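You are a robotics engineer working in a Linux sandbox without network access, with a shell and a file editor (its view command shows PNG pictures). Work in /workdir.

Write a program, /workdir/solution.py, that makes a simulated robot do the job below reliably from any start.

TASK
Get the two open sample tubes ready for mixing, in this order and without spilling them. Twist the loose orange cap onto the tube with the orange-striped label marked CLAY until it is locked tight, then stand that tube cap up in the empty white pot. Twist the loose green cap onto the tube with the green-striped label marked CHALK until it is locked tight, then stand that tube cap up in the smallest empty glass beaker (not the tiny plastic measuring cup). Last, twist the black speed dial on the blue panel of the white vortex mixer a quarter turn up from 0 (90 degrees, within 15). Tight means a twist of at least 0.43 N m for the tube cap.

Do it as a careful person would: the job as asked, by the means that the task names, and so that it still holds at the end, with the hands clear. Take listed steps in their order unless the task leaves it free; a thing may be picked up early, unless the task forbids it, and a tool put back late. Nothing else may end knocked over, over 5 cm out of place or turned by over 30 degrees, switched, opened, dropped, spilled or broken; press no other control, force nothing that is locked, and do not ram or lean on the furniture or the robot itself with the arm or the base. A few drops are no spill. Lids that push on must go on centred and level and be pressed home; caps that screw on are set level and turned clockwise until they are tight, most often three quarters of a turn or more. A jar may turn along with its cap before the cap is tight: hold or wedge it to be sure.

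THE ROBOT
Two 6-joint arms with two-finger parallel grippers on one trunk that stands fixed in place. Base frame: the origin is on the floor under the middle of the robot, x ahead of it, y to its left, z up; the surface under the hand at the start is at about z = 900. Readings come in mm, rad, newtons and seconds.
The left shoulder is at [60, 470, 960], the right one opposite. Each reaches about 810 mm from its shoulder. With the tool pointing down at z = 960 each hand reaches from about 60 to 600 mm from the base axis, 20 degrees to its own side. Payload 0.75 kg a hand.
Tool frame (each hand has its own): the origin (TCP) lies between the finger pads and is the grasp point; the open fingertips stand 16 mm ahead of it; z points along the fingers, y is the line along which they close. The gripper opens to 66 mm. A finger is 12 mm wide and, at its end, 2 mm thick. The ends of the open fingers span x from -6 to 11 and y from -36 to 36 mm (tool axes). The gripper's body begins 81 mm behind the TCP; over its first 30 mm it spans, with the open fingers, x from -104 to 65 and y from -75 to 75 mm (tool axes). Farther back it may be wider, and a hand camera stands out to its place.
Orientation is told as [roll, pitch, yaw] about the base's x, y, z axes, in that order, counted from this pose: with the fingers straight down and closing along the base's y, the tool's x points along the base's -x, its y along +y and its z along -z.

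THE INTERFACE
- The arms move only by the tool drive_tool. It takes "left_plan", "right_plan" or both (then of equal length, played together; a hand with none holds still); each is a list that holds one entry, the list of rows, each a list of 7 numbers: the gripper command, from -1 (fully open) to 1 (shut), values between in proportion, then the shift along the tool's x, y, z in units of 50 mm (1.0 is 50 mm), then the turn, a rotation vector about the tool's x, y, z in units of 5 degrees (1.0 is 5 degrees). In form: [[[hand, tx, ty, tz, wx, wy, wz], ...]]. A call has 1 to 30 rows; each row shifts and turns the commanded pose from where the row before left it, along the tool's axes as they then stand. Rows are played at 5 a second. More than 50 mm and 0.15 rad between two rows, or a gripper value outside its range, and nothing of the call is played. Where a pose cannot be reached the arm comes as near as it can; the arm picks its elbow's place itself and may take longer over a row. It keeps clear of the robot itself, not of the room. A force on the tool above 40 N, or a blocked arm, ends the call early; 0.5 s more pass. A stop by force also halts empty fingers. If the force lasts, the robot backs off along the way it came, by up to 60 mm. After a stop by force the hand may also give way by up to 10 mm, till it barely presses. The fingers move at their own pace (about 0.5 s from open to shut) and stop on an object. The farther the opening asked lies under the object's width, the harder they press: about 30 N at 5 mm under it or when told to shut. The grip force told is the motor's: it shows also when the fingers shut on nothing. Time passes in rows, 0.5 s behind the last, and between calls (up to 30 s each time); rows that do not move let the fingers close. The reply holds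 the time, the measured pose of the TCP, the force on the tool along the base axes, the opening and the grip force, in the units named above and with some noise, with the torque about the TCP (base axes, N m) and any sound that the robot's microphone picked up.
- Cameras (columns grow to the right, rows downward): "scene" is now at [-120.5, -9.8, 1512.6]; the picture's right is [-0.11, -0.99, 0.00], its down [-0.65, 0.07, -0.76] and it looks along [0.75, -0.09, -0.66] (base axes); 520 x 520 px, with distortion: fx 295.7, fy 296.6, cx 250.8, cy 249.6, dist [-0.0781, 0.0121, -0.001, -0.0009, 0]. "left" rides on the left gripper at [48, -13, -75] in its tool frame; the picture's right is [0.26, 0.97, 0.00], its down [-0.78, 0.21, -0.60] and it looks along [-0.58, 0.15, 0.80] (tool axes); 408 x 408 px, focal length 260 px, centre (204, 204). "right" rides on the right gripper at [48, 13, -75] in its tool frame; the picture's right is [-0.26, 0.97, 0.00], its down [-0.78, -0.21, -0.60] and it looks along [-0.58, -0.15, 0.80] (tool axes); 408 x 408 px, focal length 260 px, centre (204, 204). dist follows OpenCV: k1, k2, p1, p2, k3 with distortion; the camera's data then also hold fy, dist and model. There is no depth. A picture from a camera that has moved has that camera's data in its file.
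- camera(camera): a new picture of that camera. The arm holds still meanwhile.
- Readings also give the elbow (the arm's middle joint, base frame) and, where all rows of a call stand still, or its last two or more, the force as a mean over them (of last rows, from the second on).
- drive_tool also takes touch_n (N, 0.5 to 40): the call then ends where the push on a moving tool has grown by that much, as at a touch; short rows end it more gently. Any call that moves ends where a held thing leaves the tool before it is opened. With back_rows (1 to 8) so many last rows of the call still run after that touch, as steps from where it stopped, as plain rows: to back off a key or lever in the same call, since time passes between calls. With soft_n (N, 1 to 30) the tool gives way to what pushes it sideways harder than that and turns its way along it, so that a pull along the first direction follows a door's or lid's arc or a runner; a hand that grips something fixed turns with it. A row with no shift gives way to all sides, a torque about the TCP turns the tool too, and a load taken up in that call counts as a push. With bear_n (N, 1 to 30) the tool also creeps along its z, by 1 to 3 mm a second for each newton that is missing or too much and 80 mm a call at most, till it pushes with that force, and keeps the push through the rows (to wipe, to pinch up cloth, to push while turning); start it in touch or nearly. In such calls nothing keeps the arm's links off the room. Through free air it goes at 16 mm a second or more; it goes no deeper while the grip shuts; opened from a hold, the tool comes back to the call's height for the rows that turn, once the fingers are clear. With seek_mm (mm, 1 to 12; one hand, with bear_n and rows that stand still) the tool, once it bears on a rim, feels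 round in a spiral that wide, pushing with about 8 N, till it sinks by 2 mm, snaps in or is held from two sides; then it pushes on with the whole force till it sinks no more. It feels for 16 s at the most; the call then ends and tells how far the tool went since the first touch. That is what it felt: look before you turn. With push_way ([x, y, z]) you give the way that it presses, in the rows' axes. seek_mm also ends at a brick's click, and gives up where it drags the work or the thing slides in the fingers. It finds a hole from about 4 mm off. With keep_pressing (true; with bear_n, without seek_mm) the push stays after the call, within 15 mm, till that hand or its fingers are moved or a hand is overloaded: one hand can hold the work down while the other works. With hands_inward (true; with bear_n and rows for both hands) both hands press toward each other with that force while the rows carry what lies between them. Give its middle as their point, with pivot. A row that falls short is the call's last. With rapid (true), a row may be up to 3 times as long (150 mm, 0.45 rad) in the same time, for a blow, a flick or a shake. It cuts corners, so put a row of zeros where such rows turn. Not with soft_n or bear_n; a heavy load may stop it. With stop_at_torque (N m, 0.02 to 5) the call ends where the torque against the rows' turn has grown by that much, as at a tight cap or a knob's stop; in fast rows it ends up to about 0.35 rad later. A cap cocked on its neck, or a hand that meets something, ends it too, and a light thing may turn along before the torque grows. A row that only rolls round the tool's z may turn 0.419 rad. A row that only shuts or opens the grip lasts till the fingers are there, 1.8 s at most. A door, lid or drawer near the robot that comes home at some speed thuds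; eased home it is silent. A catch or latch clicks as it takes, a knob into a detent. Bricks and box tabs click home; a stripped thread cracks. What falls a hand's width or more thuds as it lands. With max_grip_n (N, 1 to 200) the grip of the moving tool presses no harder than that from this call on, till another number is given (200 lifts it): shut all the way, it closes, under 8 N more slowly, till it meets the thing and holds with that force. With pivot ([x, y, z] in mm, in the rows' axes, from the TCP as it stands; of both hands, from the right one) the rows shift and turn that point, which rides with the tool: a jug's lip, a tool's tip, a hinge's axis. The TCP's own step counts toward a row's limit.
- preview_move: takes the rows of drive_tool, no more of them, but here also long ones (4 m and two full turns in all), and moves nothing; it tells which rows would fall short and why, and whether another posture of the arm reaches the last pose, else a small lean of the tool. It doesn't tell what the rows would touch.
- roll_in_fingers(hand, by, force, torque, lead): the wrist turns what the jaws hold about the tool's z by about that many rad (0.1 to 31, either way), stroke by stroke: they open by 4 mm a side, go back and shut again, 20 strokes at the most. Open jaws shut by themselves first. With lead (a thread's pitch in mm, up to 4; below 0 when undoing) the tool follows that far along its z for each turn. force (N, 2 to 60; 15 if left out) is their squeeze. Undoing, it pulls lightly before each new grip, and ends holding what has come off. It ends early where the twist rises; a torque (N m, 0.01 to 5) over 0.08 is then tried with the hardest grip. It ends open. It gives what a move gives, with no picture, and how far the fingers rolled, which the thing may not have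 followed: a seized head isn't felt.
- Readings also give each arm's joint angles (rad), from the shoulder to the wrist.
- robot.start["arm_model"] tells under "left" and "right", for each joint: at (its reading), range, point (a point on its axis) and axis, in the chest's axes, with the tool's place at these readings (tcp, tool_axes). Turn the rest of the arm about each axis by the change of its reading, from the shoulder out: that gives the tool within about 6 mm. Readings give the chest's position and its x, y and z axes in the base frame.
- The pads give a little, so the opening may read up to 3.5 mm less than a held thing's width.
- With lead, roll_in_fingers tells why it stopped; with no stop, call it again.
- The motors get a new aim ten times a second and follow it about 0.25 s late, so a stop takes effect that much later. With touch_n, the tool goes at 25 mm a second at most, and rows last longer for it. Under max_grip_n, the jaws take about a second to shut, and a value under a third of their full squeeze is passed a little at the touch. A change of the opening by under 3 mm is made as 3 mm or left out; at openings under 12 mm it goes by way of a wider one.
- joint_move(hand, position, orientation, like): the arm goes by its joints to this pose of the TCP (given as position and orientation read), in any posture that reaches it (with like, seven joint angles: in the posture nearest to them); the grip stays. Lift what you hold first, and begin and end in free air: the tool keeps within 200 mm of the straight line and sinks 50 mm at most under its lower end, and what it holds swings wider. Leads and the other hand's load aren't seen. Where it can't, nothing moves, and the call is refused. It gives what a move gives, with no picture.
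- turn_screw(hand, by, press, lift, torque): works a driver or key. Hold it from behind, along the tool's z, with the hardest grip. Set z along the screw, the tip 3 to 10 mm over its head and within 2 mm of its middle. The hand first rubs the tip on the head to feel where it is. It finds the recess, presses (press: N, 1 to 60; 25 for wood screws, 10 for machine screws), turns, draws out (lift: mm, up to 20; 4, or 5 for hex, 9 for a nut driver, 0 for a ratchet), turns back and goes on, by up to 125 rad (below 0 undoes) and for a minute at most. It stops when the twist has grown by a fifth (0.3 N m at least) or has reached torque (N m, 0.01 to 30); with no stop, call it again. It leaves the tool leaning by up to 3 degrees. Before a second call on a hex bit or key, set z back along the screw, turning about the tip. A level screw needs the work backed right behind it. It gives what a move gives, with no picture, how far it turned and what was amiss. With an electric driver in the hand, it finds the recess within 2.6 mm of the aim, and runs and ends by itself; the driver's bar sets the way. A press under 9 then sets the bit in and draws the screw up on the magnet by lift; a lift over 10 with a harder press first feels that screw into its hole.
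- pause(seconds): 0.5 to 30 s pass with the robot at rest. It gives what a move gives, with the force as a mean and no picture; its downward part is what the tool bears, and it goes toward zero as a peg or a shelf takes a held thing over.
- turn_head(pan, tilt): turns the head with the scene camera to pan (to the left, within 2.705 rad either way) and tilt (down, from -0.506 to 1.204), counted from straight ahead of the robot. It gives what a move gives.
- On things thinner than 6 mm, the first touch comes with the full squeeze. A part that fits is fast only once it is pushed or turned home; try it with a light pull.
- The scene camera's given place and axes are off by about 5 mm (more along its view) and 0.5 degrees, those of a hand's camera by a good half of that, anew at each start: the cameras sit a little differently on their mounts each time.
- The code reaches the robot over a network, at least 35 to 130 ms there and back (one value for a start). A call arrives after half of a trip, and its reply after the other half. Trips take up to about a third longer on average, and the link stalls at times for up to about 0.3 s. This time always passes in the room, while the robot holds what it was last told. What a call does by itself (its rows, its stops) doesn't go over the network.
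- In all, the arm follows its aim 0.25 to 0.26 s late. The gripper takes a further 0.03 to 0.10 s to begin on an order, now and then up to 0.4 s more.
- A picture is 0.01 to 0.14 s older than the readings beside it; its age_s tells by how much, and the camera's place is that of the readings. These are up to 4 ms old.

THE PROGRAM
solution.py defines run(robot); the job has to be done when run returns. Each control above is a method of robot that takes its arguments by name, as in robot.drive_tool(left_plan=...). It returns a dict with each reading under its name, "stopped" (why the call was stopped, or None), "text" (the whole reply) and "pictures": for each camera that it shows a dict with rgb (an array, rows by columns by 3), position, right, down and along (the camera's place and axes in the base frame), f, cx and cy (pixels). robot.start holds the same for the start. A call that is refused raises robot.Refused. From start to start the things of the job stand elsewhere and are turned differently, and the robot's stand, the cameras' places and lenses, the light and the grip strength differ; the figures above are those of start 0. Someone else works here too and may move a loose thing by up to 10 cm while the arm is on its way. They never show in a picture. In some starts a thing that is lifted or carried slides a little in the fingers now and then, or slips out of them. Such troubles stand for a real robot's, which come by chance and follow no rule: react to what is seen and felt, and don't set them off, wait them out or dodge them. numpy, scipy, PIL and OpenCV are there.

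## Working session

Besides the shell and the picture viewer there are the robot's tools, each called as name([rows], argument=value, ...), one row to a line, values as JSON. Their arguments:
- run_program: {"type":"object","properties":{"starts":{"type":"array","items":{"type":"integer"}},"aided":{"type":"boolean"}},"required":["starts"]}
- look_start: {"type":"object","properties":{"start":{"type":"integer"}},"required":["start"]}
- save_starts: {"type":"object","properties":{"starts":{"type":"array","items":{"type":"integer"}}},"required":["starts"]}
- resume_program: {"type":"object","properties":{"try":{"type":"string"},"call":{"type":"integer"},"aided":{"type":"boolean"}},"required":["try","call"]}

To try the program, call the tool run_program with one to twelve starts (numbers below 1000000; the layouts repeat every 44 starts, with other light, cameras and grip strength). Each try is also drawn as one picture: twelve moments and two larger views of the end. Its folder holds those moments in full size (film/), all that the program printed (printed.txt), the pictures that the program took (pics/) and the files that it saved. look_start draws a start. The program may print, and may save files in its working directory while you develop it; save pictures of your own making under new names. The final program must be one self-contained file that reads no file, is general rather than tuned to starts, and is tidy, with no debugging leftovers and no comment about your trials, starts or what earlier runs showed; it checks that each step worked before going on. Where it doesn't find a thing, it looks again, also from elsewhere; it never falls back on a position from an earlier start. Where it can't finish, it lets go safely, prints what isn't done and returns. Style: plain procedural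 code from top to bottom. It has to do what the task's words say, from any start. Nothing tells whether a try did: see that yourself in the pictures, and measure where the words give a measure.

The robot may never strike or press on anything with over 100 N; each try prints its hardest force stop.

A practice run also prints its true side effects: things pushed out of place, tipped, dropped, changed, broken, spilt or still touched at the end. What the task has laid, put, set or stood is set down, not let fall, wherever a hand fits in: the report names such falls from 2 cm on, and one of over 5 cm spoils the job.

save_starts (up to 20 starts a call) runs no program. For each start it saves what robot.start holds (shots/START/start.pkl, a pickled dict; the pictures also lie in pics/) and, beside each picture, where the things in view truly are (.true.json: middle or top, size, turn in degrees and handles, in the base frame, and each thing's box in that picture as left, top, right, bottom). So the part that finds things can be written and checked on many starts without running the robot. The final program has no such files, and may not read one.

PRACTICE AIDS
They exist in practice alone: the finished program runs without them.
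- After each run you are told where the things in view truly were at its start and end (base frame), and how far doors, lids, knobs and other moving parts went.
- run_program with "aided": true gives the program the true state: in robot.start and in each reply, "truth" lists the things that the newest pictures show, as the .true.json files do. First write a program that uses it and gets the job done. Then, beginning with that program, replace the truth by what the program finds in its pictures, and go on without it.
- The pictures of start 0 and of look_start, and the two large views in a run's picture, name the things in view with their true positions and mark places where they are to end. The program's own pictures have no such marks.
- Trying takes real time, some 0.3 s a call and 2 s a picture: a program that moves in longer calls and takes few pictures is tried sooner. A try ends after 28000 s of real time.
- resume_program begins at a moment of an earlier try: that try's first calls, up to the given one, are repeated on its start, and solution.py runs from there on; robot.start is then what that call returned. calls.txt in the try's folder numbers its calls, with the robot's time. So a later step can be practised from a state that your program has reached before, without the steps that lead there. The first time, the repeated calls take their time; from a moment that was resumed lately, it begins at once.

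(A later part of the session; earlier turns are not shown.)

```bash
cd /workdir; cat src/c_outline.py src/d_calibrate.py src/d_survey.py
```

```text
# ---------------------------------------------------------------- fitting the outlines of round things

def ring(height, radius, start, end, pieces, kind):
    """Pieces of a circle. Its near half runs from -1 to 1, its far half from 1 to 3."""
    marks = np.linspace(start, end, pieces + 1)
    return [(height, height, radius, radius, a, b, *kind) for a, b in zip(marks, marks[1:])]


def flanks(low, high, low_radius, high_radius, pieces, kind):
    """Pieces of the two sides of a round thing's silhouette."""
    heights, radii = np.linspace(low, high, pieces + 1), np.linspace(low_radius, high_radius, pieces + 1)
    left = [(heights[k], heights[k + 1], radii[k], radii[k + 1], 1, 1, *kind) for k in range(pieces)]
    return left + [(b, a, s, r, -1, -1, *kind) for a, b, r, s, *_ in left]


def puck(low, high, radius):
    """The outline of a dark disc, seen from above."""
    return ring(high, radius, 1, 3, 8, DARKER) + flanks(low, high, radius, radius, 1, DARKER) + ring(low, radius, -1, 1, 8, DARKER)


def outline(view, shape, feet, axes):
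    """Pixels along the pieces of a shape's outline, for each of many poses."""
    shares = np.linspace(0, 1, 7)
    height, radius, mark = (shape[:, k, None] + (shape[:, k + 1] - shape[:, k])[:, None] * shares for k in (0, 2, 4))
    toward = view["place"] - feet
    toward = toward - axes * (toward * axes).sum(1, keepdims=True)
    distance = np.linalg.norm(toward, axis=1)[:, None, None]
    graze = np.arccos(np.minimum(1.1 * radius.max() / distance, 0.98))
    angle = graze * np.clip(mark, -1, 1) + (np.pi - graze) * np.maximum(mark - 1, 0)
    frame = np.stack([unit(toward), np.cross(axes, unit(toward)), axes], 1)
    local = np.stack(np.broadcast_arrays(radius * np.cos(angle), radius * np.sin(angle), height), -1)
    return project(view, feet[:, None, None] + local @ frame[:, None]).astype(np.float32)


def relief(view, blur):
    """The picture's fine detail, scaled so that faint and strong edges count alike."""
    detail = cv2.GaussianBlur(view["grey"], (0, 0), blur) - cv2.GaussianBlur(view["grey"], (0, 0), 2.5 * blur + 0.5)
    detail *= view["open"]
    grain = np.median(abs(detail[view["open"] > 0]))
    return detail / np.sqrt(cv2.GaussianBlur(detail ** 2, (0, 0), 2 * blur + 1) + (3 * grain + 0.001) ** 2)


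def evidence(view, detail, width, shape, feet, axes):
    """How well the picture shows a shape in each of many poses, up to 1. An edge counts if it runs along a whole piece."""
    pixels = outline(view, shape, feet, axes)
    along = np.diff(pixels, axis=2)
    length = np.linalg.norm(along, axis=-1) + 1e-6
    middles = pixels[:, :, :-1] + along / 2
    outward_step = along[..., ::-1] * np.float32([-width, width]) / length[..., None]
    inside, on, outside = (sample(detail, middles + k * outward_step) for k in (-1, 0, 1))
    steps, dark_lines = (outside - inside) / 2, (outside + inside) / 3 - on / 1.5
    step, dark_line = steps.mean(2), dark_lines.mean(2)
    strength = shape[:, 6] * step + shape[:, 7] * dark_line + shape[:, 8] * np.hypot(step, dark_line)
    steadiness = (step ** 2 + dark_line ** 2) / ((steps ** 2 + dark_lines ** 2).mean(2) + 1e-4)
    weight = np.sqrt(length.sum(2))
    return (weight * steadiness * np.tanh(strength)).sum(1) / weight.sum(1)


def climb(score, start, spread, rounds=10):
    """Maximise a score of many parameters by sampling in a shrinking cloud."""
    random = np.random.default_rng(0)
    best, cloud = np.array(start, float), np.diag(np.square(spread))
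    for _ in range(rounds):
        tries = np.vstack([best, random.multivariate_normal(best, cloud, 200)])
        elite = tries[np.argsort(-score(tries))[:18]]
        best, cloud = elite.mean(0), 0.25 * cloud + 1.1 * np.cov(elite.T)
    return best, score(best[None])[0]


def fit_shape(view, name, guess, reach, rise=2.5, lean=0.02, axis=UP):
    """Find a round thing within reach of a guess, with its height and lean a little in doubt.

    Gives the score, the thing's foot and its axis."""
    shape = SHAPES[name]
    middle = shape[:, :2].mean()
    prior, doubt = np.r_[guess + middle * axis, 0, 0], np.array([0.7 * reach, 0.7 * reach, rise, lean, lean])
    pixel = np.linalg.norm(prior[:3] - view["place"]) / view["focal"][0]
    soft, sharp = (view, relief(view, 1.3), 2.2), (view, relief(view, 0.7), 1.2)

    def placed(poses):
        axes = unit(axis + np.c_[poses[:, 3:], 0 * poses[:, 0]])
        return poses[:, :3] - middle * axes, axes

    def score(poses, picture=sharp):
        return evidence(*picture, shape, *placed(poses)) - 0.012 * (((poses - prior) / doubt) ** 2).sum(1)

    random, batches = np.random.default_rng(0), 1 + int((reach / pixel / 20) ** 2)
    tries = prior + doubt * np.c_[random.uniform(-1.4, 1.4, (1000 * batches, 2)), random.normal(0, 0.7, (1000 * batches, 3))]
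    rough = np.concatenate([score(batch, soft) for batch in np.split(tries, batches)])
    spread, fits = np.r_[3 * pixel, 3 * pixel, 0.5 * doubt[2:]], []
    for _, start in peaks(rough, tries, 5 * pixel, min(batches + 1, 4)):
        start = climb(lambda poses: score(poses, soft), start, spread, 5)[0]
        fits.append(climb(score, start, 0.5 * spread))
    best, value = max(fits, key=lambda fit: fit[1])
    feet, axes = placed(best[None])
    note("measure", name, view, value, feet[0], axes[0], guess)
    return value, feet[0], axes[0]


def peaks(scores, places, apart, count):
    """The best-scored places, no two close together."""
    best = []
    while len(best) < count and len(scores):
        top = scores.argmax()
        best.append((scores[top], places[top]))
        far = np.linalg.norm(places[:, :2] - places[top, :2], axis=1) > apart
        scores, places = scores[far], places[far]
    return best


DARKER, BRIGHTER, DARK_LINE, ANY_EDGE = (1.5, 0, 0), (-1.5, 0, 0), (0, 1.5, 0), (0, 0, 1.8)
TUBE_FOOT = flanks(0, 40, 12.3, 13, 2, BRIGHTER) + ring(0, 12.3, -1, 1, 3, BRIGHTER)
SHAPES = {
    "tube": (flanks(0, RIM, 13, 14.2, 7, ANY_EDGE) + ring(0, 13, -1, 1, 3, ANY_EDGE) + ring(RIM, 14.1, 1, 3, 3, ANY_EDGE)
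             + ring(55, 12.3, -1, 3, 4, DARKER)),
    "distant tube": (ring(RIM, 14.1, 1, 3, 2, ANY_EDGE) + flanks(55, RIM, 13.5, 14, 2, ANY_EDGE) + ring(55, 12, 1, 3, 2, DARKER)
                     + flanks(0, 55, 13, 13.5, 2, DARKER) + ring(0, 13, -1, 1, 2, DARKER)),
    "cap": puck(0, 12, 17.8),
    "capped tube": puck(CAP_SEAT, CAP_SEAT + 12, 17.8) + TUBE_FOOT,
    "dial": puck(-17, 0, 13.85),
    "rim": flanks(80, RIM, 13.9, 14.0, 2, ANY_EDGE) + ring(RIM, 14.6, -1, 1, 10, DARKER),
    "cap from below": (ring(-0.8, 15.0, -1, 1, 8, BRIGHTER) + flanks(-0.8, 11.2, 17.8, 17.8, 2, ANY_EDGE)
                       + ring(-0.8, 17.8, -1, 1, 6, ANY_EDGE) + ring(11.2, 17.8, -1, 1, 6, ANY_EDGE)),
    "pot": ring(90, 29.3, -1, 3, 12, DARKER) + ring(0, 28, -1, 1, 3, ANY_EDGE) + flanks(5, 85, 28, 31, 2, ANY_EDGE),
    "rim of pot": ring(90, 29.3, -1, 1, 2, DARKER) + ring(90, 29.3, 1, 3, 14, DARKER),
    "distant pot": ring(90, 27, -1, 3, 8, DARKER) + ring(0, 29, -1, 1, 3, DARKER) + flanks(5, 85, 29, 31, 2, ANY_EDGE),
    "beaker": (ring(70, 26.2, -1, 1, 10, DARK_LINE) + ring(70, 26.4, 1, 1.3, 1, DARK_LINE)
               + ring(70, 26.4, 1.3, 2.7, 3, ANY_EDGE) + ring(70, 26.4, 2.7, 3, 1, DARK_LINE)),
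    "rim of beaker": ring(70, 26.2, -1, 1, 2, DARK_LINE) + ring(70, 26.2, 1, 3, 14, DARK_LINE),
    "distant beaker": ring(70, 26.5, -1, 1, 4, DARK_LINE) + flanks(5, 70, 23, 24, 2, DARK_LINE),
}
SHAPES = {name: np.array(pieces) for name, pieces in SHAPES.items()}


# ---------------------------------------------------------------- matching painted things

def circle(centre, radius, across=np.eye(3)[:2], count=12):
    """Points round a circle in the plane of two directions."""
    angles = np.arange(count) * 2 * np.pi / count
    return centre + radius * np.c_[np.cos(angles), np.sin(angles)] @ across


def on_panel(spots, depth=17.0):
    """Points given leftward and upward on the mixer's panel, from the table under its knob's face."""
    spots = np.reshape(spots, (-1, 2))
    return DIAL_HEIGHT * UP + spots @ PANEL[:2] + depth * PANEL[2]


def cap_pattern(paint, low):
    return [(paint, circle((low + 12) * UP, 5)), (paint, circle((low + 9) * UP, 13)), ("white", circle((low + 6) * UP, 30))]


def painted(hue, paint):
    """How closely each pixel matches a paint, from 0 to 1."""
    return np.exp(-0.5 * (((hue - np.float32(PAINTS[paint])) / np.float32([0.3, 0.15, 0.15])) ** 2).sum(-1))


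def resemblance(view, hue, kind, feet):
    """How well the picture shows a kind's pattern of paints at each of many places, from 0 to 1."""
    shares = [sample(painted(hue, paint), project(view, feet[:, None] + points)).mean(1)
              for paint, points in PATTERNS[kind]]
    return np.prod(shares, 0) ** (1 / len(shares))


PAINTS = {"orange": (-0.65, 0.58, -0.55), "green": (-0.7, -0.57, -0.42), "blue": (-0.72, -0.28, 0.19),
          "black": (-1.25, 0, 0.04), "white": (-0.1, 0, 0)}
PANEL = np.array([[0, 1, 0], [np.sin(DIAL_DIP), 0, np.cos(DIAL_DIP)], [np.cos(DIAL_DIP), 0, -np.sin(DIAL_DIP)]])
PATTERNS = {
    "orange cap": cap_pattern("orange", 0), "CLAY tube": cap_pattern("orange", CAP_SEAT),
    "green cap": cap_pattern("green", 0), "CHALK tube": cap_pattern("green", CAP_SEAT),
    "dial": [("black", on_panel(circle(0, 8, np.eye(2)), 0)),
             ("blue", on_panel([(y, z) for y in (-21, 22, 66) for z in (-20, -10, 0, 10)])),
             ("white", on_panel([(y, z) for y in (-15, 5, 25, 45, 65) for z in (-35, 36)]))],
}
# ---------------------------------------------------------------- calibrating the arms
# The joints' readings are off by degrees, the shoulders and cameras by millimetres.
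# Pictures of the two caps from many postures tell by how much.

MARKS = ("orange cap", "green cap")
DOUBTS = {"joints": np.array([0.025, 0.006, 0.006, 0.06, 0.05, 0.05]), "shoulder": np.array([8.0, 5, 2]),
          "aim": np.full(3, 0.005), "eye": np.full(3, 1.2)}


def find_fingertips(hand, view):
    """Correct the place of a hand's camera by the fingertips, if they show clearly against the table."""
    corners = finger_corners(hand)
    along = np.diff(corners, axis=1)[:, :, None]
    points = corners[:, :-1, None] + np.linspace(0.1, 0.9, 6)[:, None] * along
    shift = np.zeros(3)
    for reach in (22, 14, 8, 4):
        pixels = project(view, points - shift)
        normals = unit(project(view, points - shift + 0.01 * along) - pixels) @ [[0, 1], [-1, 0]]
        normals[0] *= -1
        offsets = np.arange(-reach, reach + 0.1, 0.25)
        across = pixels[..., None, :] + normals[..., None, :] * offsets[:, None]
        rise = np.gradient(sample(cv2.GaussianBlur(np.exp(view["grey"]), (0, 0), 0.7), across), axis=-1)
        edges = pixels + normals * offsets[rise.argmax(-1)][..., None]
        fit = least_squares(lambda s: ((project(view, points - s) - edges) * normals).sum(-1).ravel(),
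                            shift, loss="soft_l1")
        shift = fit.x
    if np.mean(abs(fit.fun) < 1) >= 0.9:
        state["errors"][hand]["eye"] = state["errors"][hand]["eye"] + shift @ pose(hand)[1]


def viewpoints(hand, marks, count):
    """A round of widely differing postures, high over the bench, from which a hand's camera has marks in view."""
    view, (point, axes) = look(hand), pose(hand)
    find_fingertips(hand, view)
    clear, options = cv2.erode(view["open"], disc(26)), []
    tries = np.random.default_rng(count).uniform([-0.5, -0.8, 0.75, -1.2, 0.2, -2.7], [0.5, 0.6, 1.9, 1.2, 1.9, 2.7], (12000, 6))
    for q in tries + [outward(hand, marks.mean(0)), 0, 0, 0, 0, 0]:
        there, turned, _ = forward(hand, q)
        if (there[2] < 1210 and 180 < there[0] < 520 and abs(there[1] - 0.3 * SHOULDER[hand][1]) < 290
                and turned[2, 2] < -0.2 and lowest(hand, q) > OVERHEAD - 35
                and sample(clear, project(view, point + (marks - there) @ turned @ axes.T)).min() > 0.5):
            options.append(q)
    if len(options) < count:
        raise Trouble(f"the {hand} hand can't get the caps into view")
    options, chosen = np.array(options), [0]
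    apart = cdist(options * [2, 2, 2, 1, 1, 0.4], options * [2, 2, 2, 1, 1, 0.4])
    while len(chosen) < count:
        chosen.append(apart[chosen].min(0).argmax())
    return sorted(options[chosen], key=lambda q: q[5])


def tour(hand, marks, count):
    """Pictures of the marks from several postures, as pairs of hand and view."""
    views = []
    for q in viewpoints(hand, marks, count):
        swing(hand, q)
        views.append((hand, look(hand)))
    park(hand)
    return views


def sight_marks(views, marks, errors):
    """Where the marks show: (hand, view, number of the mark, pixel) for each sighting."""
    sightings = []
    for (hand, view), (number, name) in product(views, enumerate(MARKS)):
        view = aimed(view, errors[hand])
        for _, lead in leads_in(view, name, marks[number], 110)[:1]:
            score, foot, axis = fit_shape(view, "cap", lead, 8, rise=15, lean=0.06)
            if score > SURE["cap"]:
                sightings.append((hand, view, number, project(view, foot + 6 * axis)))
    return sightings


def fit_errors(sightings, marks):
    """The errors of both arms that best explain the sightings, and by how many pixels they miss each."""
    def unpacked(x):
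        parts = [dict(zip(DOUBTS, np.split(half, [6, 9, 12]))) for half in x[:30].reshape(2, 15)]
        errors = {hand: {kind: state["errors"][hand][kind] + part[kind] * DOUBTS[kind] for kind in DOUBTS}
                  for hand, part in zip(HANDS, parts)}
        return errors, marks + np.c_[1.5 * x[30:].reshape(2, 2), [6, 6]]

    def misses(x):
        errors, places = unpacked(x)
        return np.array([project(aimed(view, errors[hand]), places[number]) - pixel for hand, view, number, pixel in sightings])

    x = np.zeros(34)
    for loss, grain in (("soft_l1", 3.0), ("cauchy", 1.0), ("cauchy", 0.4)):
        x = least_squares(lambda x: np.r_[misses(x).ravel() / grain, x], x, loss=loss, f_scale=2.5, max_nfev=15).x
    return unpacked(x)[0], np.linalg.norm(misses(x), axis=1)


def calibrate():
    """Find the arms' errors, so that both hands and the scene camera agree on where things are."""
    for count in (8, 9, 12):
        state["places"].clear()
        survey(MARKS)
        marks = np.array([state["places"][name] for name in MARKS])
        views, errors = tour("left", marks, count) + tour("right", marks, count), state["errors"]
        # Where large errors spoil too many sightings, the first estimate helps with a second.
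        for _ in range(2):
            sightings = sight_marks(views, marks, errors)
            errors, misses = fit_errors(sightings, marks)
            note("calibration", [[e * (1 if kind in ("eye", "shoulder") else 100) for kind, e in errors[hand].items()] for hand in HANDS], misses)
            agreeing = [sighting[0] for sighting, miss in zip(sightings, misses) if miss < 1.5]
            if min(map(agreeing.count, HANDS)) >= 1.5 * count:
                state["errors"] = errors
                return
    raise Trouble("the hands' pictures of the caps don't agree")
# ---------------------------------------------------------------- surveying the bench

CELL = 5.0
GRID = np.stack(np.meshgrid(np.arange(100, 900, CELL), np.arange(-800, 800, CELL), [TABLE], indexing="ij"), -1)[:, :, 0]


def disc(radius):
    return cv2.getStructuringElement(cv2.MORPH_ELLIPSE, (2 * radius + 1,) * 2)


def bare_table(view):
    """Mask of the pixels that show the bare table top."""
    ahead = np.round(project(view, GRID[50:100, 100:220].reshape(-1, 3)))
    colours = cv2.GaussianBlur(view["colours"], (0, 0), 0.9)
    detail = (colours - cv2.GaussianBlur(view["colours"], (0, 0), 2.0)).mean(2)
    rough = np.sqrt(cv2.GaussianBlur(detail ** 2, (0, 0), 1.2))
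    usual = np.median(sample(colours, ahead), 0)
    plain = ((rough < 0.003 + 2 * np.median(sample(rough, ahead)))
             & (abs((colours - usual).mean(2)) < 0.35) & (np.ptp(colours - usual, axis=2) < 0.08))
    plain = cv2.morphologyEx(plain.astype(np.uint8), cv2.MORPH_OPEN, disc(2))
    labels = cv2.connectedComponents(plain, connectivity=4)[1].astype(np.float32)
    bare = (labels == np.bincount(sample(labels, ahead).astype(int))[1:].argmax() + 1).astype(np.float32)
    return cv2.dilate(bare, disc(2))


def silhouette(view, name, margin):
    """Mask of the pixels that a thing covers, with a margin in mm."""
    radius, height = SIZES[form(name)]
    foot = state["places"][name]
    hull = project(view, np.vstack([circle(foot, radius + margin), circle(foot + height * UP, radius + margin)]))
    return cv2.fillConvexPoly(np.zeros(view["grey"].shape, np.uint8), cv2.convexHull(hull.astype(np.int32)), 1) > 0


def leads_in(view, kind, around=np.array([500.0, 0, TABLE]), reach=560):
    """The places within reach where a picture best shows a kind of thing, with their scores."""
    feet = around + np.stack(np.meshgrid(np.arange(-reach, reach, 4.0), np.arange(-reach, reach, 2.5), [0]), -1).reshape(-1, 3)
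    feet = feet[(feet[:, 0] > state["edge"]) & (np.minimum(span("left", feet.T), span("right", feet.T)) < 800)]
    feet = feet[sample(view["open"], project(view, feet + 10 * UP)) > 0.5]
    hue = hues(view)
    if kind in PATTERNS:
        middle = cv2.dilate(painted(hue, PATTERNS[kind][0][0]), disc(2))
        feet = feet[sample(middle, project(view, feet + PATTERNS[kind][0][1].mean(0))) > 0.3]
        return peaks(resemblance(view, hue, kind, feet), feet, 40, 3) if len(feet) else []
    pale = cv2.GaussianBlur(hue[..., 0], (0, 0), 1.5)
    feet = feet[sample(pale, project(view, feet + 15 * UP)) > -0.55]
    shape = SHAPES["distant " + kind if view["dist"] is not None else kind]
    detail, width = (relief(view, 0.6), 1.1) if view["dist"] is not None else (relief(view, 1.3), 2.2)
    scores = [evidence(view, detail, width, shape, part, 0 * part + UP) for part in np.array_split(feet, 40)]
    return peaks(np.concatenate(scores), feet, 40, 8)


def warmth(view, foot):
    """Above 0 for the orange stripe and brown clay in a tube, below 0 for the green stripe and white chalk."""
    redness = cv2.GaussianBlur(hues(view)[..., 1], (0, 0), 0.9)
    around = np.median(sample(redness, project(view, circle(foot + 10 * UP, 28))))
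    label = np.vstack([circle(foot + height * UP, 13.7, count=48) for height in range(40, 80, 2)])
    bottom = np.vstack([circle(foot + height * UP, radius) for height in (3, 8, 13) for radius in (3, 6, 9)])
    label, bottom = (sample(redness, project(view, points)) - around for points in (label, bottom))
    return np.clip(label.max() + label.min(), -0.1, 0.1) + np.clip(2.5 * np.median(bottom), -0.05, 0.1)


def lidded(view, kind, foot):
    """Whether a vessel has a coloured lid, or a beaker a dark one, in place of an open mouth."""
    brightness, *tint = np.median(sample(hues(view), project(view, circle(foot + (SIZES[kind][1] - 8) * UP, 8))), 0)
    return np.linalg.norm(tint) > 0.25 or (kind == "beaker" and brightness < -0.6)


def inspect(place, side=1):
    """A slanting picture of a place on the table, from the nearer hand and from one side or the other."""
    hand = min(HANDS, key=lambda h: span(h, place))
    veer = side * (0.3 if hand == "left" else -0.3)
    if span(hand, place) > 520 or (side < 0 and span(hand, place) > 450):
        axes = tool_axes(outward(hand, place) + veer, 0.6, np.pi)
        point = at_height(place, 1125) - max(165, span(hand, place) - 560) * unit(at_height(axes[:, 2], 0))
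    else:
        axes = tool_axes(outward(hand, place), np.pi / 2, 0 if side > 0 else 0.8)
        point = at_height(place, 1125) + np.clip(span(hand, place) - 200, 40, 130) * axes[:, 0]
    park(other(hand))
    go_to(hand, point, axes)
    view = look(hand)
    rise(hand)
    return view


def one_sided(view, foot, axis):
    """Whether what looks like a tube is only the straight edge of something else."""
    sides = np.split(np.array(flanks(0, RIM, 13, 14.2, 7, ANY_EDGE)), 2)
    return min(evidence(view, relief(view, 0.7), 1.2, side, foot[None], axis[None])[0] for side in sides) < 0.3


def confirm(kind, lead, side):
    """Look closely at a lead; gives the thing's place and warmth, or None if it is something else."""
    view = inspect(lead, side)
    if kind in PATTERNS:
        score, foot = (leads_in(view, kind, lead, 45) or [(0, lead)])[0]
        seen = score > SURE["pattern"]
    else:
        score, foot, axis = fit_shape(view, kind, lead, 26)
        seen = score > SURE[kind] and not lidded(view, kind, foot) and not (kind == "tube" and one_sided(view, foot, axis))
    note("confirm", kind, score, foot, warmth(view, foot), seen)
    return (at_height(foot, TABLE), warmth(view, foot)) if seen else None


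def find(kind, missing, scene):
    """Find the missing things of a kind: follow up the scene picture's leads, then search the bench."""
    def count_near(place, places, within=32):
        return sum(np.linalg.norm(place - each) < within for each in places)

    found, tried, taken = [], [], list(state["places"].values())
    for lookout in [None] + LOOKOUTS:
        if len(found) == len(missing):
            break
        view = scene if lookout is None else inspect(np.array(lookout))
        for score, lead in leads_in(view, kind)[:5]:
            if len(found) == len(missing) or score < 0.27 or count_near(lead, taken) or count_near(lead, tried) > 1:
                continue
            note("lead", kind, score, lead)
            if kind.endswith("cap") and score > 0.6:
                thing = fit_shape(view, "cap", lead, 6, rise=0.3, lean=0.003)[1], 0
            else:
                thing = confirm(kind, lead, -1 if count_near(lead, tried) else 1)
            tried.append(lead)
            if thing and not count_near(thing[0], taken, 45):
                found.append(thing)
                taken.append(thing[0])
    if len(found) < len(missing):
        raise Trouble("can't find the " + " and the ".join(missing))
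    if len(found) > 1 and abs(found[0][1] - found[1][1]) < 0.1:
        found = [(place, warm + (confirm(kind, place, -1) or (place, 0))[1]) for place, warm in found]
    for name, (place, _) in zip(missing, sorted(found, key=lambda thing: -thing[1])):
        state["places"][name] = place


def map_clutter(view, bare):
    """Points that fill what else may stand on the table, as high as the scene picture allows."""
    hidden = (bare < 0.5).astype(np.uint8)
    for name in state["places"]:
        if name != "dial":
            hidden[silhouette(view, name, 18)] = 0
    hidden = cv2.morphologyEx(hidden, cv2.MORPH_OPEN, disc(3)).astype(np.float32)
    columns, points = GRID[::2, ::2].reshape(-1, 3), []
    columns = columns[columns[:, 0] > state["edge"] + 20]
    for height in range(0, 105, 10):
        columns = columns[sample(hidden, project(view, columns + height * UP)) > 0.5]
        points.append(columns + height * UP)
    return np.vstack(points)


def survey(names=THINGS):
    """Park the hands, bring the places of things up to date and map the clutter."""
    park(*HANDS)
    pictures = [call("camera", camera="scene")["pictures"]["scene"] for _ in range(2)]
    scene = view_of(dict(pictures[0], rgb=np.mean([picture["rgb"] for picture in pictures], 0)))
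    bare, detail = bare_table(scene), relief(scene, 0.9)
    state["edge"] = GRID[np.argmax(sample(bare, project(scene, GRID[:, 100:220])).mean(1) > 0.5), 0, 0]
    wanted = [name for name in names if name not in state["done"]]
    for name in wanted:
        if name in state["places"] and name in state["looks"]:
            area = silhouette(scene, name, 3)
            note("same", name, np.corrcoef(detail[area], state["looks"][name][area])[0, 1])
            if np.corrcoef(detail[area], state["looks"][name][area])[0, 1] < 0.6:
                del state["places"][name]
    kinds = {name: "tube" if form(name) == "tube" else name for name in wanted if name not in state["places"]}
    for kind in dict.fromkeys(kinds.values()):
        find(kind, [name for name in kinds if kinds[name] == kind], scene)
    state["looks"] = {name: detail for name in wanted if name != "dial"}
    state["clutter"] = cKDTree(map_clutter(scene, bare))
    park(*HANDS)
    note("survey", scene)


SURE = {"tube": 0.31, "rim": 0.2, "cap from below": 0.25, "capped tube": 0.3, "cap": 0.55, "pot": 0.42, "rim of pot": 0.17,
        "beaker": 0.27, "rim of beaker": 0.13, "dial": 0.38, "pattern": 0.4}
LOOKOUTS = [(x, y, TABLE) for y in (-300, -100, 100, 300) for x in (640, 430)]
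```

```bash
cd /workdir; cat src/e_plan.py src/y_note.py src/z_run.py
```

```text
# ---------------------------------------------------------------- planning
# A stance is (hand, veer, dip, roll): the tool heads `veer` off the line from its shoulder.
# A route is a list of poses (point, axes) joined by straight lines.

ENOUGH_ROOM = 22.0
HOPELESS = 100.0
GRASPS = {"cap": (6.5, 12), "tube": (92, 0), "capped tube": (107.5, 3)}    # height, distance ahead of the TCP
HOLD_HEIGHT, HOLD_DIP = 68.0, 0.08
VEERS = (0.3, -0.3, 0.55, -0.55, 0.8, -0.8)
FINE_VEERS = (0.3, -0.3, 0.2, -0.2, 0.4, -0.4, 0.1, -0.1, 0.5, -0.5, 0.65, -0.65, 0.8, -0.8)
ROLLS = tuple(sorted(np.arange(-2.75, 2.8, 0.25), key=abs))


def axes_at(stance, point):
    hand, veer, dip, roll = stance
    return tool_axes(outward(hand, point) + veer, dip, roll)


def grasp_pose(name, stance, place, back=0.0, lift=0.0):
    """The pose that grasps a thing at a place, drawn back along the tool or lifted."""
    height, ahead = GRASPS[form(name)]
    axes = axes_at(stance, place)
    return place + (height + lift) * UP - (ahead + back) * axes[:, 2], axes


def reach_route(name, stance, place):
    """The two poses to look at a thing from, and the grasp."""
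    if stance[2] < 1.5:
        return [grasp_pose(name, stance, place, back) for back in (150, 70, 0)]
    drawn_in = place + unit(at_height(SHOULDER[stance[0]] - place, 0)) * max(0, span(stance[0], place) - 505)
    return [grasp_pose(name, stance, drawn_in, 115), grasp_pose(name, stance, place, 30), grasp_pose(name, stance, place)]


def hold_pose(stance, place, back=0.0, lift=0.0):
    axes = axes_at(stance, place)
    return place + (HOLD_HEIGHT + lift) * UP - back * unit(at_height(axes[:, 2], 0)), axes


def watch_pose(hand, place):
    """The pose from which a hand sees a tube past the cap that it holds."""
    axes = tool_axes(outward(hand, place), 1.1)
    return at_height(place, 1110) - 75 * unit(at_height(axes[:, 2], 0)), axes


def deliver_route(tube, stance, vessel, place):
    """From where the hand looks at a vessel, over its mouth, down into it and back along the tool."""
    above = grasp_pose(tube, stance, place, lift=SIZES[vessel][1] + 16)
    before = above[0] - 65 * unit(at_height(above[1][:, 2], 0)), above[1]
    return [before, above, grasp_pose(tube, stance, place, lift=4), grasp_pose(tube, stance, place, 45, 10)]


def thing_balls(name, foot):
    """Balls that enclose a standing thing."""
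    radius, height = SIZES[form(name)]
    heights = np.linspace(height - 0.8 * radius, min(height - 0.8 * radius, radius), 5)
    return np.c_[foot + np.outer(heights, UP), [1.1 * radius] * 5]


def things_but(*names):
    return np.vstack([thing_balls(name, foot) for name, foot in state["places"].items() if name not in names + ("dial",)])


def room(hand, route, obstacles, load=None, bare=True):
    """Least margin in mm that an arm keeps along a route: to things, to the table and to its own limits.

    An empty hand comes down onto the route from high up."""
    q, least, balls = None, ENOUGH_ROOM, []
    for point, axes in route:
        last, q = q, inverse(hand, point, axes, q)
        if q is None or (last is not None and abs(q - last).max() > 1.3):
            return -ENOUGH_ROOM
        wrist = point - HAND_LENGTH * axes[:, 2] - shoulder(hand)
        wrist_bend = np.sign(q[4]) * (q[4] - np.array([0, state["errors"][hand]["joints"][4]]))
        least = min(least, 1.7 * (598 - np.linalg.norm(wrist)), (np.hypot(*wrist[:2]) - 130) / 3,
                    150 * min(leeway(hand, q), wrist_bend.min() - 0.05))
        if load:
            height, ahead = GRASPS[form(load)]
            balls.append(np.vstack([arm_balls(hand, q), thing_balls(load, point + ahead * axes[:, 2] - height * UP)]))
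        else:
            balls += [arm_balls(hand, posture) for posture in ([lifted(hand, q), q] if last is None else [q])]
    bodies = np.array(balls)[:, :len(BODY_BALLS)]
    least = min(least, (bodies[..., 2] - bodies[..., 3]).min() - TABLE + 14)
    balls = np.vstack([np.linspace(a, b, int(abs(a - b).max() / 20) + 2).reshape(-1, 4) for a, b in zip(balls, balls[1:])])
    balls = balls[balls[:, 2] - balls[:, 3] < (obstacles[:, 2] + obstacles[:, 3]).max() + ENOUGH_ROOM]
    if least < 0 or not len(balls):
        return least
    apart = cdist(balls[:, :3], obstacles[:, :3]) - obstacles[:, 3] - balls[:, 3:]
    clutter = (state["clutter"].query(balls[:, :3], distance_upper_bound=60)[0] - balls[:, 3]).min() if bare else np.inf
    return min(least, apart.min(), clutter + 10 if clutter > 0 else 10 + 0.3 * clutter)


def cramp(*margins):
    """The cost of working with so little room."""
    return (ENOUGH_ROOM - min(margins)) ** 2 / 20 + HOPELESS * (min(margins) < 0)


def cheapest(options, cost, enough=0.5):
    """The cheapest of some options, listed by preference, and its cost."""
    best = (None, np.inf)
    for rank, option in enumerate(options):
        if best[1] < 0.1 * rank + enough:
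            break
        best = min(best, (option, cost(option) + 0.1 * rank), key=lambda pair: pair[1])
    return best


def plan_shift(name, spot):
    """The best stance for carrying a thing low over the table to a spot, and its cost."""
    ends, others = (state["places"][name], spot), things_but(name)

    def cost(stance):
        total = cramp(room(stance[0], [grasp_pose(name, stance, end, lift=18) for end in ends], others, name))
        for end in ends:
            if total < HOPELESS:
                total = max(total, cramp(room(stance[0], reach_route(name, stance, end), others)))
        return total

    dips = (1.25, 1.0) if form(name) == "cap" else (0.9, 0.7, 0.5)
    return cheapest([(hand, veer, dip, np.pi) for dip in dips for hand in HANDS for veer in VEERS
                     if max(span(hand, end) for end in ends) < 585 + 200 * np.cos(dip)], cost)


def plan_fetch(cap, place, capper, others):
    """The best stance for taking a cap from straight above, and its cost."""
    stances = [(capper, 0.0, np.pi / 2, roll) for roll in ROLLS if span(capper, place) < 570]
    return cheapest(stances, lambda stance: cramp(room(capper, reach_route(cap, stance, place), others)))


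def plan_hold(tube, cap, spot, capper):
    """The best stance for holding a tube at a spot while the other hand twists, and its cost."""
    holder, others, watching = other(capper), things_but(tube, cap), inverse(capper, *watch_pose(capper, spot))
    if span(capper, spot) > 505 or span(holder, spot) > 780 or watching is None:
        return None, np.inf
    twisting = min(room(capper, [(spot + height * UP, axes_at((capper, 0, np.pi / 2, roll), spot)) for height in (150, 116)], others)
                   for roll in (-1.6, -0.8, 0, 0.8))
    others = np.vstack([others, arm_balls(capper, watching)])
    return cheapest([(holder, veer, HOLD_DIP, 0.0) for veer in (0.0,) + VEERS],
                    lambda stance: cramp(twisting, room(holder, [hold_pose(stance, spot, 65, 12), hold_pose(stance, spot, -14)], others)))


def free_spots(name):
    """Spots on the bare table where a thing could be put, nearest first."""
    spots = np.array([[x, y, TABLE] for x in np.arange(state["edge"] + 55, 600, 25) for y in range(-350, 351, 25)])
    others = things_but(name)
    apart = (cdist(spots[:, :2], others[:, :2]) - others[:, 3]).min(1)
    spots = spots[(apart > 55) & (state["clutter"].query(spots)[0] > 45)]
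    return spots[np.argsort(np.linalg.norm(spots - state["places"][name], axis=1))]


def plan_cap(tube, cap, capper):
    """How a hand best gets the cap: (cost, stance for fetching it, or else a spot and stance to carry it to first)."""
    if tube in state["capped"]:
        return 0, None, None
    place, others = state["places"][cap], things_but(cap)
    fetch, cost = plan_fetch(cap, place, capper, others)
    best = cost, fetch, None
    for spot in free_spots(cap):
        cost = 7 + np.linalg.norm(spot - place) / 60
        if cost > min(best[0], 12 + np.linalg.norm(place - SHOULDER[capper]) / 60):
            break
        cost += 2 * plan_fetch(cap, spot, capper, others)[1]
        if cost < min(best[0], 20):
            shift, shifting = plan_shift(cap, spot)
            best = min(best, (cost + shifting, None, (cap, shift, spot)), key=lambda plan: plan[0])
    return best


def plan_capping(tube, cap):
    """The cheapest way to cap a tube: (a thing to carry elsewhere first or None, holding stance, fetching stance)."""
    place, best = state["places"][tube], (HOPELESS,)
    caps = {capper: plan_cap(tube, cap, capper) for capper in HANDS}
    for spot in [place] + list(free_spots(tube)):
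        moving = 0 if spot is place else 10 + np.linalg.norm(spot - place) / 40
        for capper, (fetching, fetch, errand) in caps.items():
            cost = moving + min(fetching, 40 if moving else np.inf)
            if cost < best[0]:
                hold, holding = plan_hold(tube, cap, spot, capper)
                cost += holding * (2 if moving else 1)
            if cost < best[0] and moving:
                shift, shifting = plan_shift(tube, spot)
                cost, errand = cost + shifting, (tube, shift, spot)
            if cost < best[0]:
                best = cost, errand, hold, fetch
    note("plan", best)
    if best[0] >= HOPELESS:
        raise Trouble(f"there is no room to cap the {tube}")
    return best[1:]


def plan_carry(tube, spot, vessel, put):
    """The best stance for taking a capped tube from a spot to a vessel and the height to carry it at, and their cost."""
    target, around, others = state["places"][vessel], things_but(tube), things_but(tube, vessel)

    def cost(option):
        take, lift = option
        total = cramp(room(put[0], reach_route(tube, take, spot), around))
        carry = [grasp_pose(tube, take, spot), grasp_pose(tube, take, spot, lift=lift),
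                 grasp_pose(tube, put, target, lift=lift), deliver_route(tube, put, vessel, target)[1]]
        return total if total >= HOPELESS else total + cramp(room(put[0], carry, others, tube))

    return cheapest([((put[0], veer, *put[2:]), lift) for lift in (SIZES[vessel][1] + 16, 135)
                     for veer in VEERS if veer * put[1] > 0], cost)


def plan_delivery(tube, vessel):
    """The cheapest way to a vessel: (a carry to a nearer spot first or None, taking stance, lift, putting stance)."""
    place, others, puts = state["places"][tube], things_but(tube, vessel), []
    for dip, hand, veer in product((0.7, 0.62, 0.55, 0.47, 0.4, 0.34, 0.28, 0.22), HANDS, FINE_VEERS):
        route = deliver_route(tube, (hand, veer, dip, np.pi), vessel, state["places"][vessel])
        cost = cramp(room(hand, route[:3], others, tube), room(hand, route[:1:-1], others))
        puts.append((cost + 4 * (0.7 - dip) + abs(abs(veer) - 0.3), (hand, veer, dip, np.pi)))
    best = (HOPELESS,)
    for spot in [place] + list(free_spots(tube)[::3]):
        moving = 0 if spot is place else 10 + np.linalg.norm(spot - place) / 40
        for putting, put in sorted(puts)[:6 if moving else None]:
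            cost, errand = moving + putting, None
            if cost + 0.3 < best[0]:
                (take, lift), carrying = plan_carry(tube, spot, vessel, put)
                cost += carrying
                if cost < best[0] and moving:
                    shift, shifting = plan_shift(tube, spot)
                    cost, errand = cost + shifting, (tube, shift, spot)
                if cost < best[0]:
                    best = cost, errand, take, lift, put
    note("plan", best)
    if best[0] >= HOPELESS:
        raise Trouble(f"there is no way to bring the {tube} to the {vessel}")
    return best[1:]


def dial_pose(stance, place, back=0.0, angle=0.0):
    """The pose that grasps the dial and has turned it by an angle; veer and dip count from its axis."""
    _, veer, dip, roll = stance
    axes = turn(PANEL[2], angle) @ tool_axes(veer, DIAL_DIP + dip, roll)
    return place + DIAL_HEIGHT * UP + 4 * PANEL[2] - (10 + back) * axes[:, 2], axes


def dial_route(stance, place, angle):
    """The two poses to look at the dial from, the grasp, the turn and the way back."""
    return ([dial_pose(stance, place, back) for back in (120, 45, 0)]
            + [dial_pose(stance, place, 0, share * angle) for share in (0.35, 0.7, 1.05)] + [dial_pose(stance, place, 45, angle)])


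def plan_dial(angle):
    """The best stance for turning the dial by an angle or, where room is short, by a part of it; and that part."""
    place, others = state["places"]["dial"], things_but()
    best = (HOPELESS,)
    for strokes, veer, dip in sorted(product((1, 2, 3), np.arange(-4, 5) / 10, np.arange(-3, 4) / 10), key=np.linalg.norm):
        cost = 25 * np.hypot(veer, dip) + 5 * (strokes - 1)
        if cost < best[0]:
            # Off the dial's axis, both fingertips have to stay equally far from the panel.
            stances = [(hand, veer, dip, 2.35 + roll) for roll in ROLLS for hand in HANDS
                       if abs(tool_axes(veer, DIAL_DIP + dip, 2.35 + roll)[:, 1] @ PANEL[2]) < 0.09]
            stance, turning = cheapest(stances, lambda s: cramp(room(s[0], dial_route(s, place, angle / strokes), others, bare=False)))
            best = min(best, (cost + turning, stance, angle / strokes), key=lambda plan: plan[0])
    note("plan", best)
    if best[0] >= HOPELESS:
        raise Trouble("there is no way to reach the dial")
    return best[1:]
def note(*a): pass
# ---------------------------------------------------------------- the job

def attempt(step, *arguments):
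    """Run a step; gives whether it worked."""
    try:
        step(*arguments)
        return True
    except Trouble as trouble:
        print(f"{step.__name__}: {trouble}")
        return False


def stand_clear(hand):
    """Park a hand, first setting down what it may still hold and drawing back from it."""
    if hand not in state["parked"]:
        if state["grip"][hand] == 1 and gap(hand) > 12:
            attempt(touch_down, hand, pose(hand))
        if state["grip"][hand] == 1 or pose(hand)[0][2] < TABLE + RIM + 30:
            attempt(release, hand)
        rise(hand)
        park(hand)


def run(robot):
    state.update(robot=robot, reading=robot.start, places={}, looks={}, capped=set(), done=set(), parked=set(),
                 grip=dict.fromkeys(HANDS, -1.0), way={hand: np.zeros(6) for hand in HANDS},
                 errors={hand: {kind: 0 * doubt for kind, doubt in DOUBTS.items()} for hand in HANDS})
    call("turn_head", pan=0, tilt=0.75)
    for hand in HANDS:
        set_grip(hand, OPENING)
    steps = [("the arms aren't calibrated", calibrate)]
    for tube, cap, vessel in JOBS:
        steps += [(f"the {cap} isn't tight on the {tube}", screw_on, tube, cap),
                  (f"the {tube} doesn't stand in the {vessel}", stand_in, tube, vessel)]
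    steps.append(("the dial isn't set", set_dial))
    failures = 0
    while steps and failures < 5:
        if attempt(*steps[0][1:]):
            steps, failures = steps[1:], 0
        else:
            failures += 1
        for hand in sorted(HANDS, key=lambda hand: -pose(hand)[0][2]):
            attempt(stand_clear, hand)
    print("Not done: " + "; ".join(step[0] for step in steps) if steps else "Done.")
```

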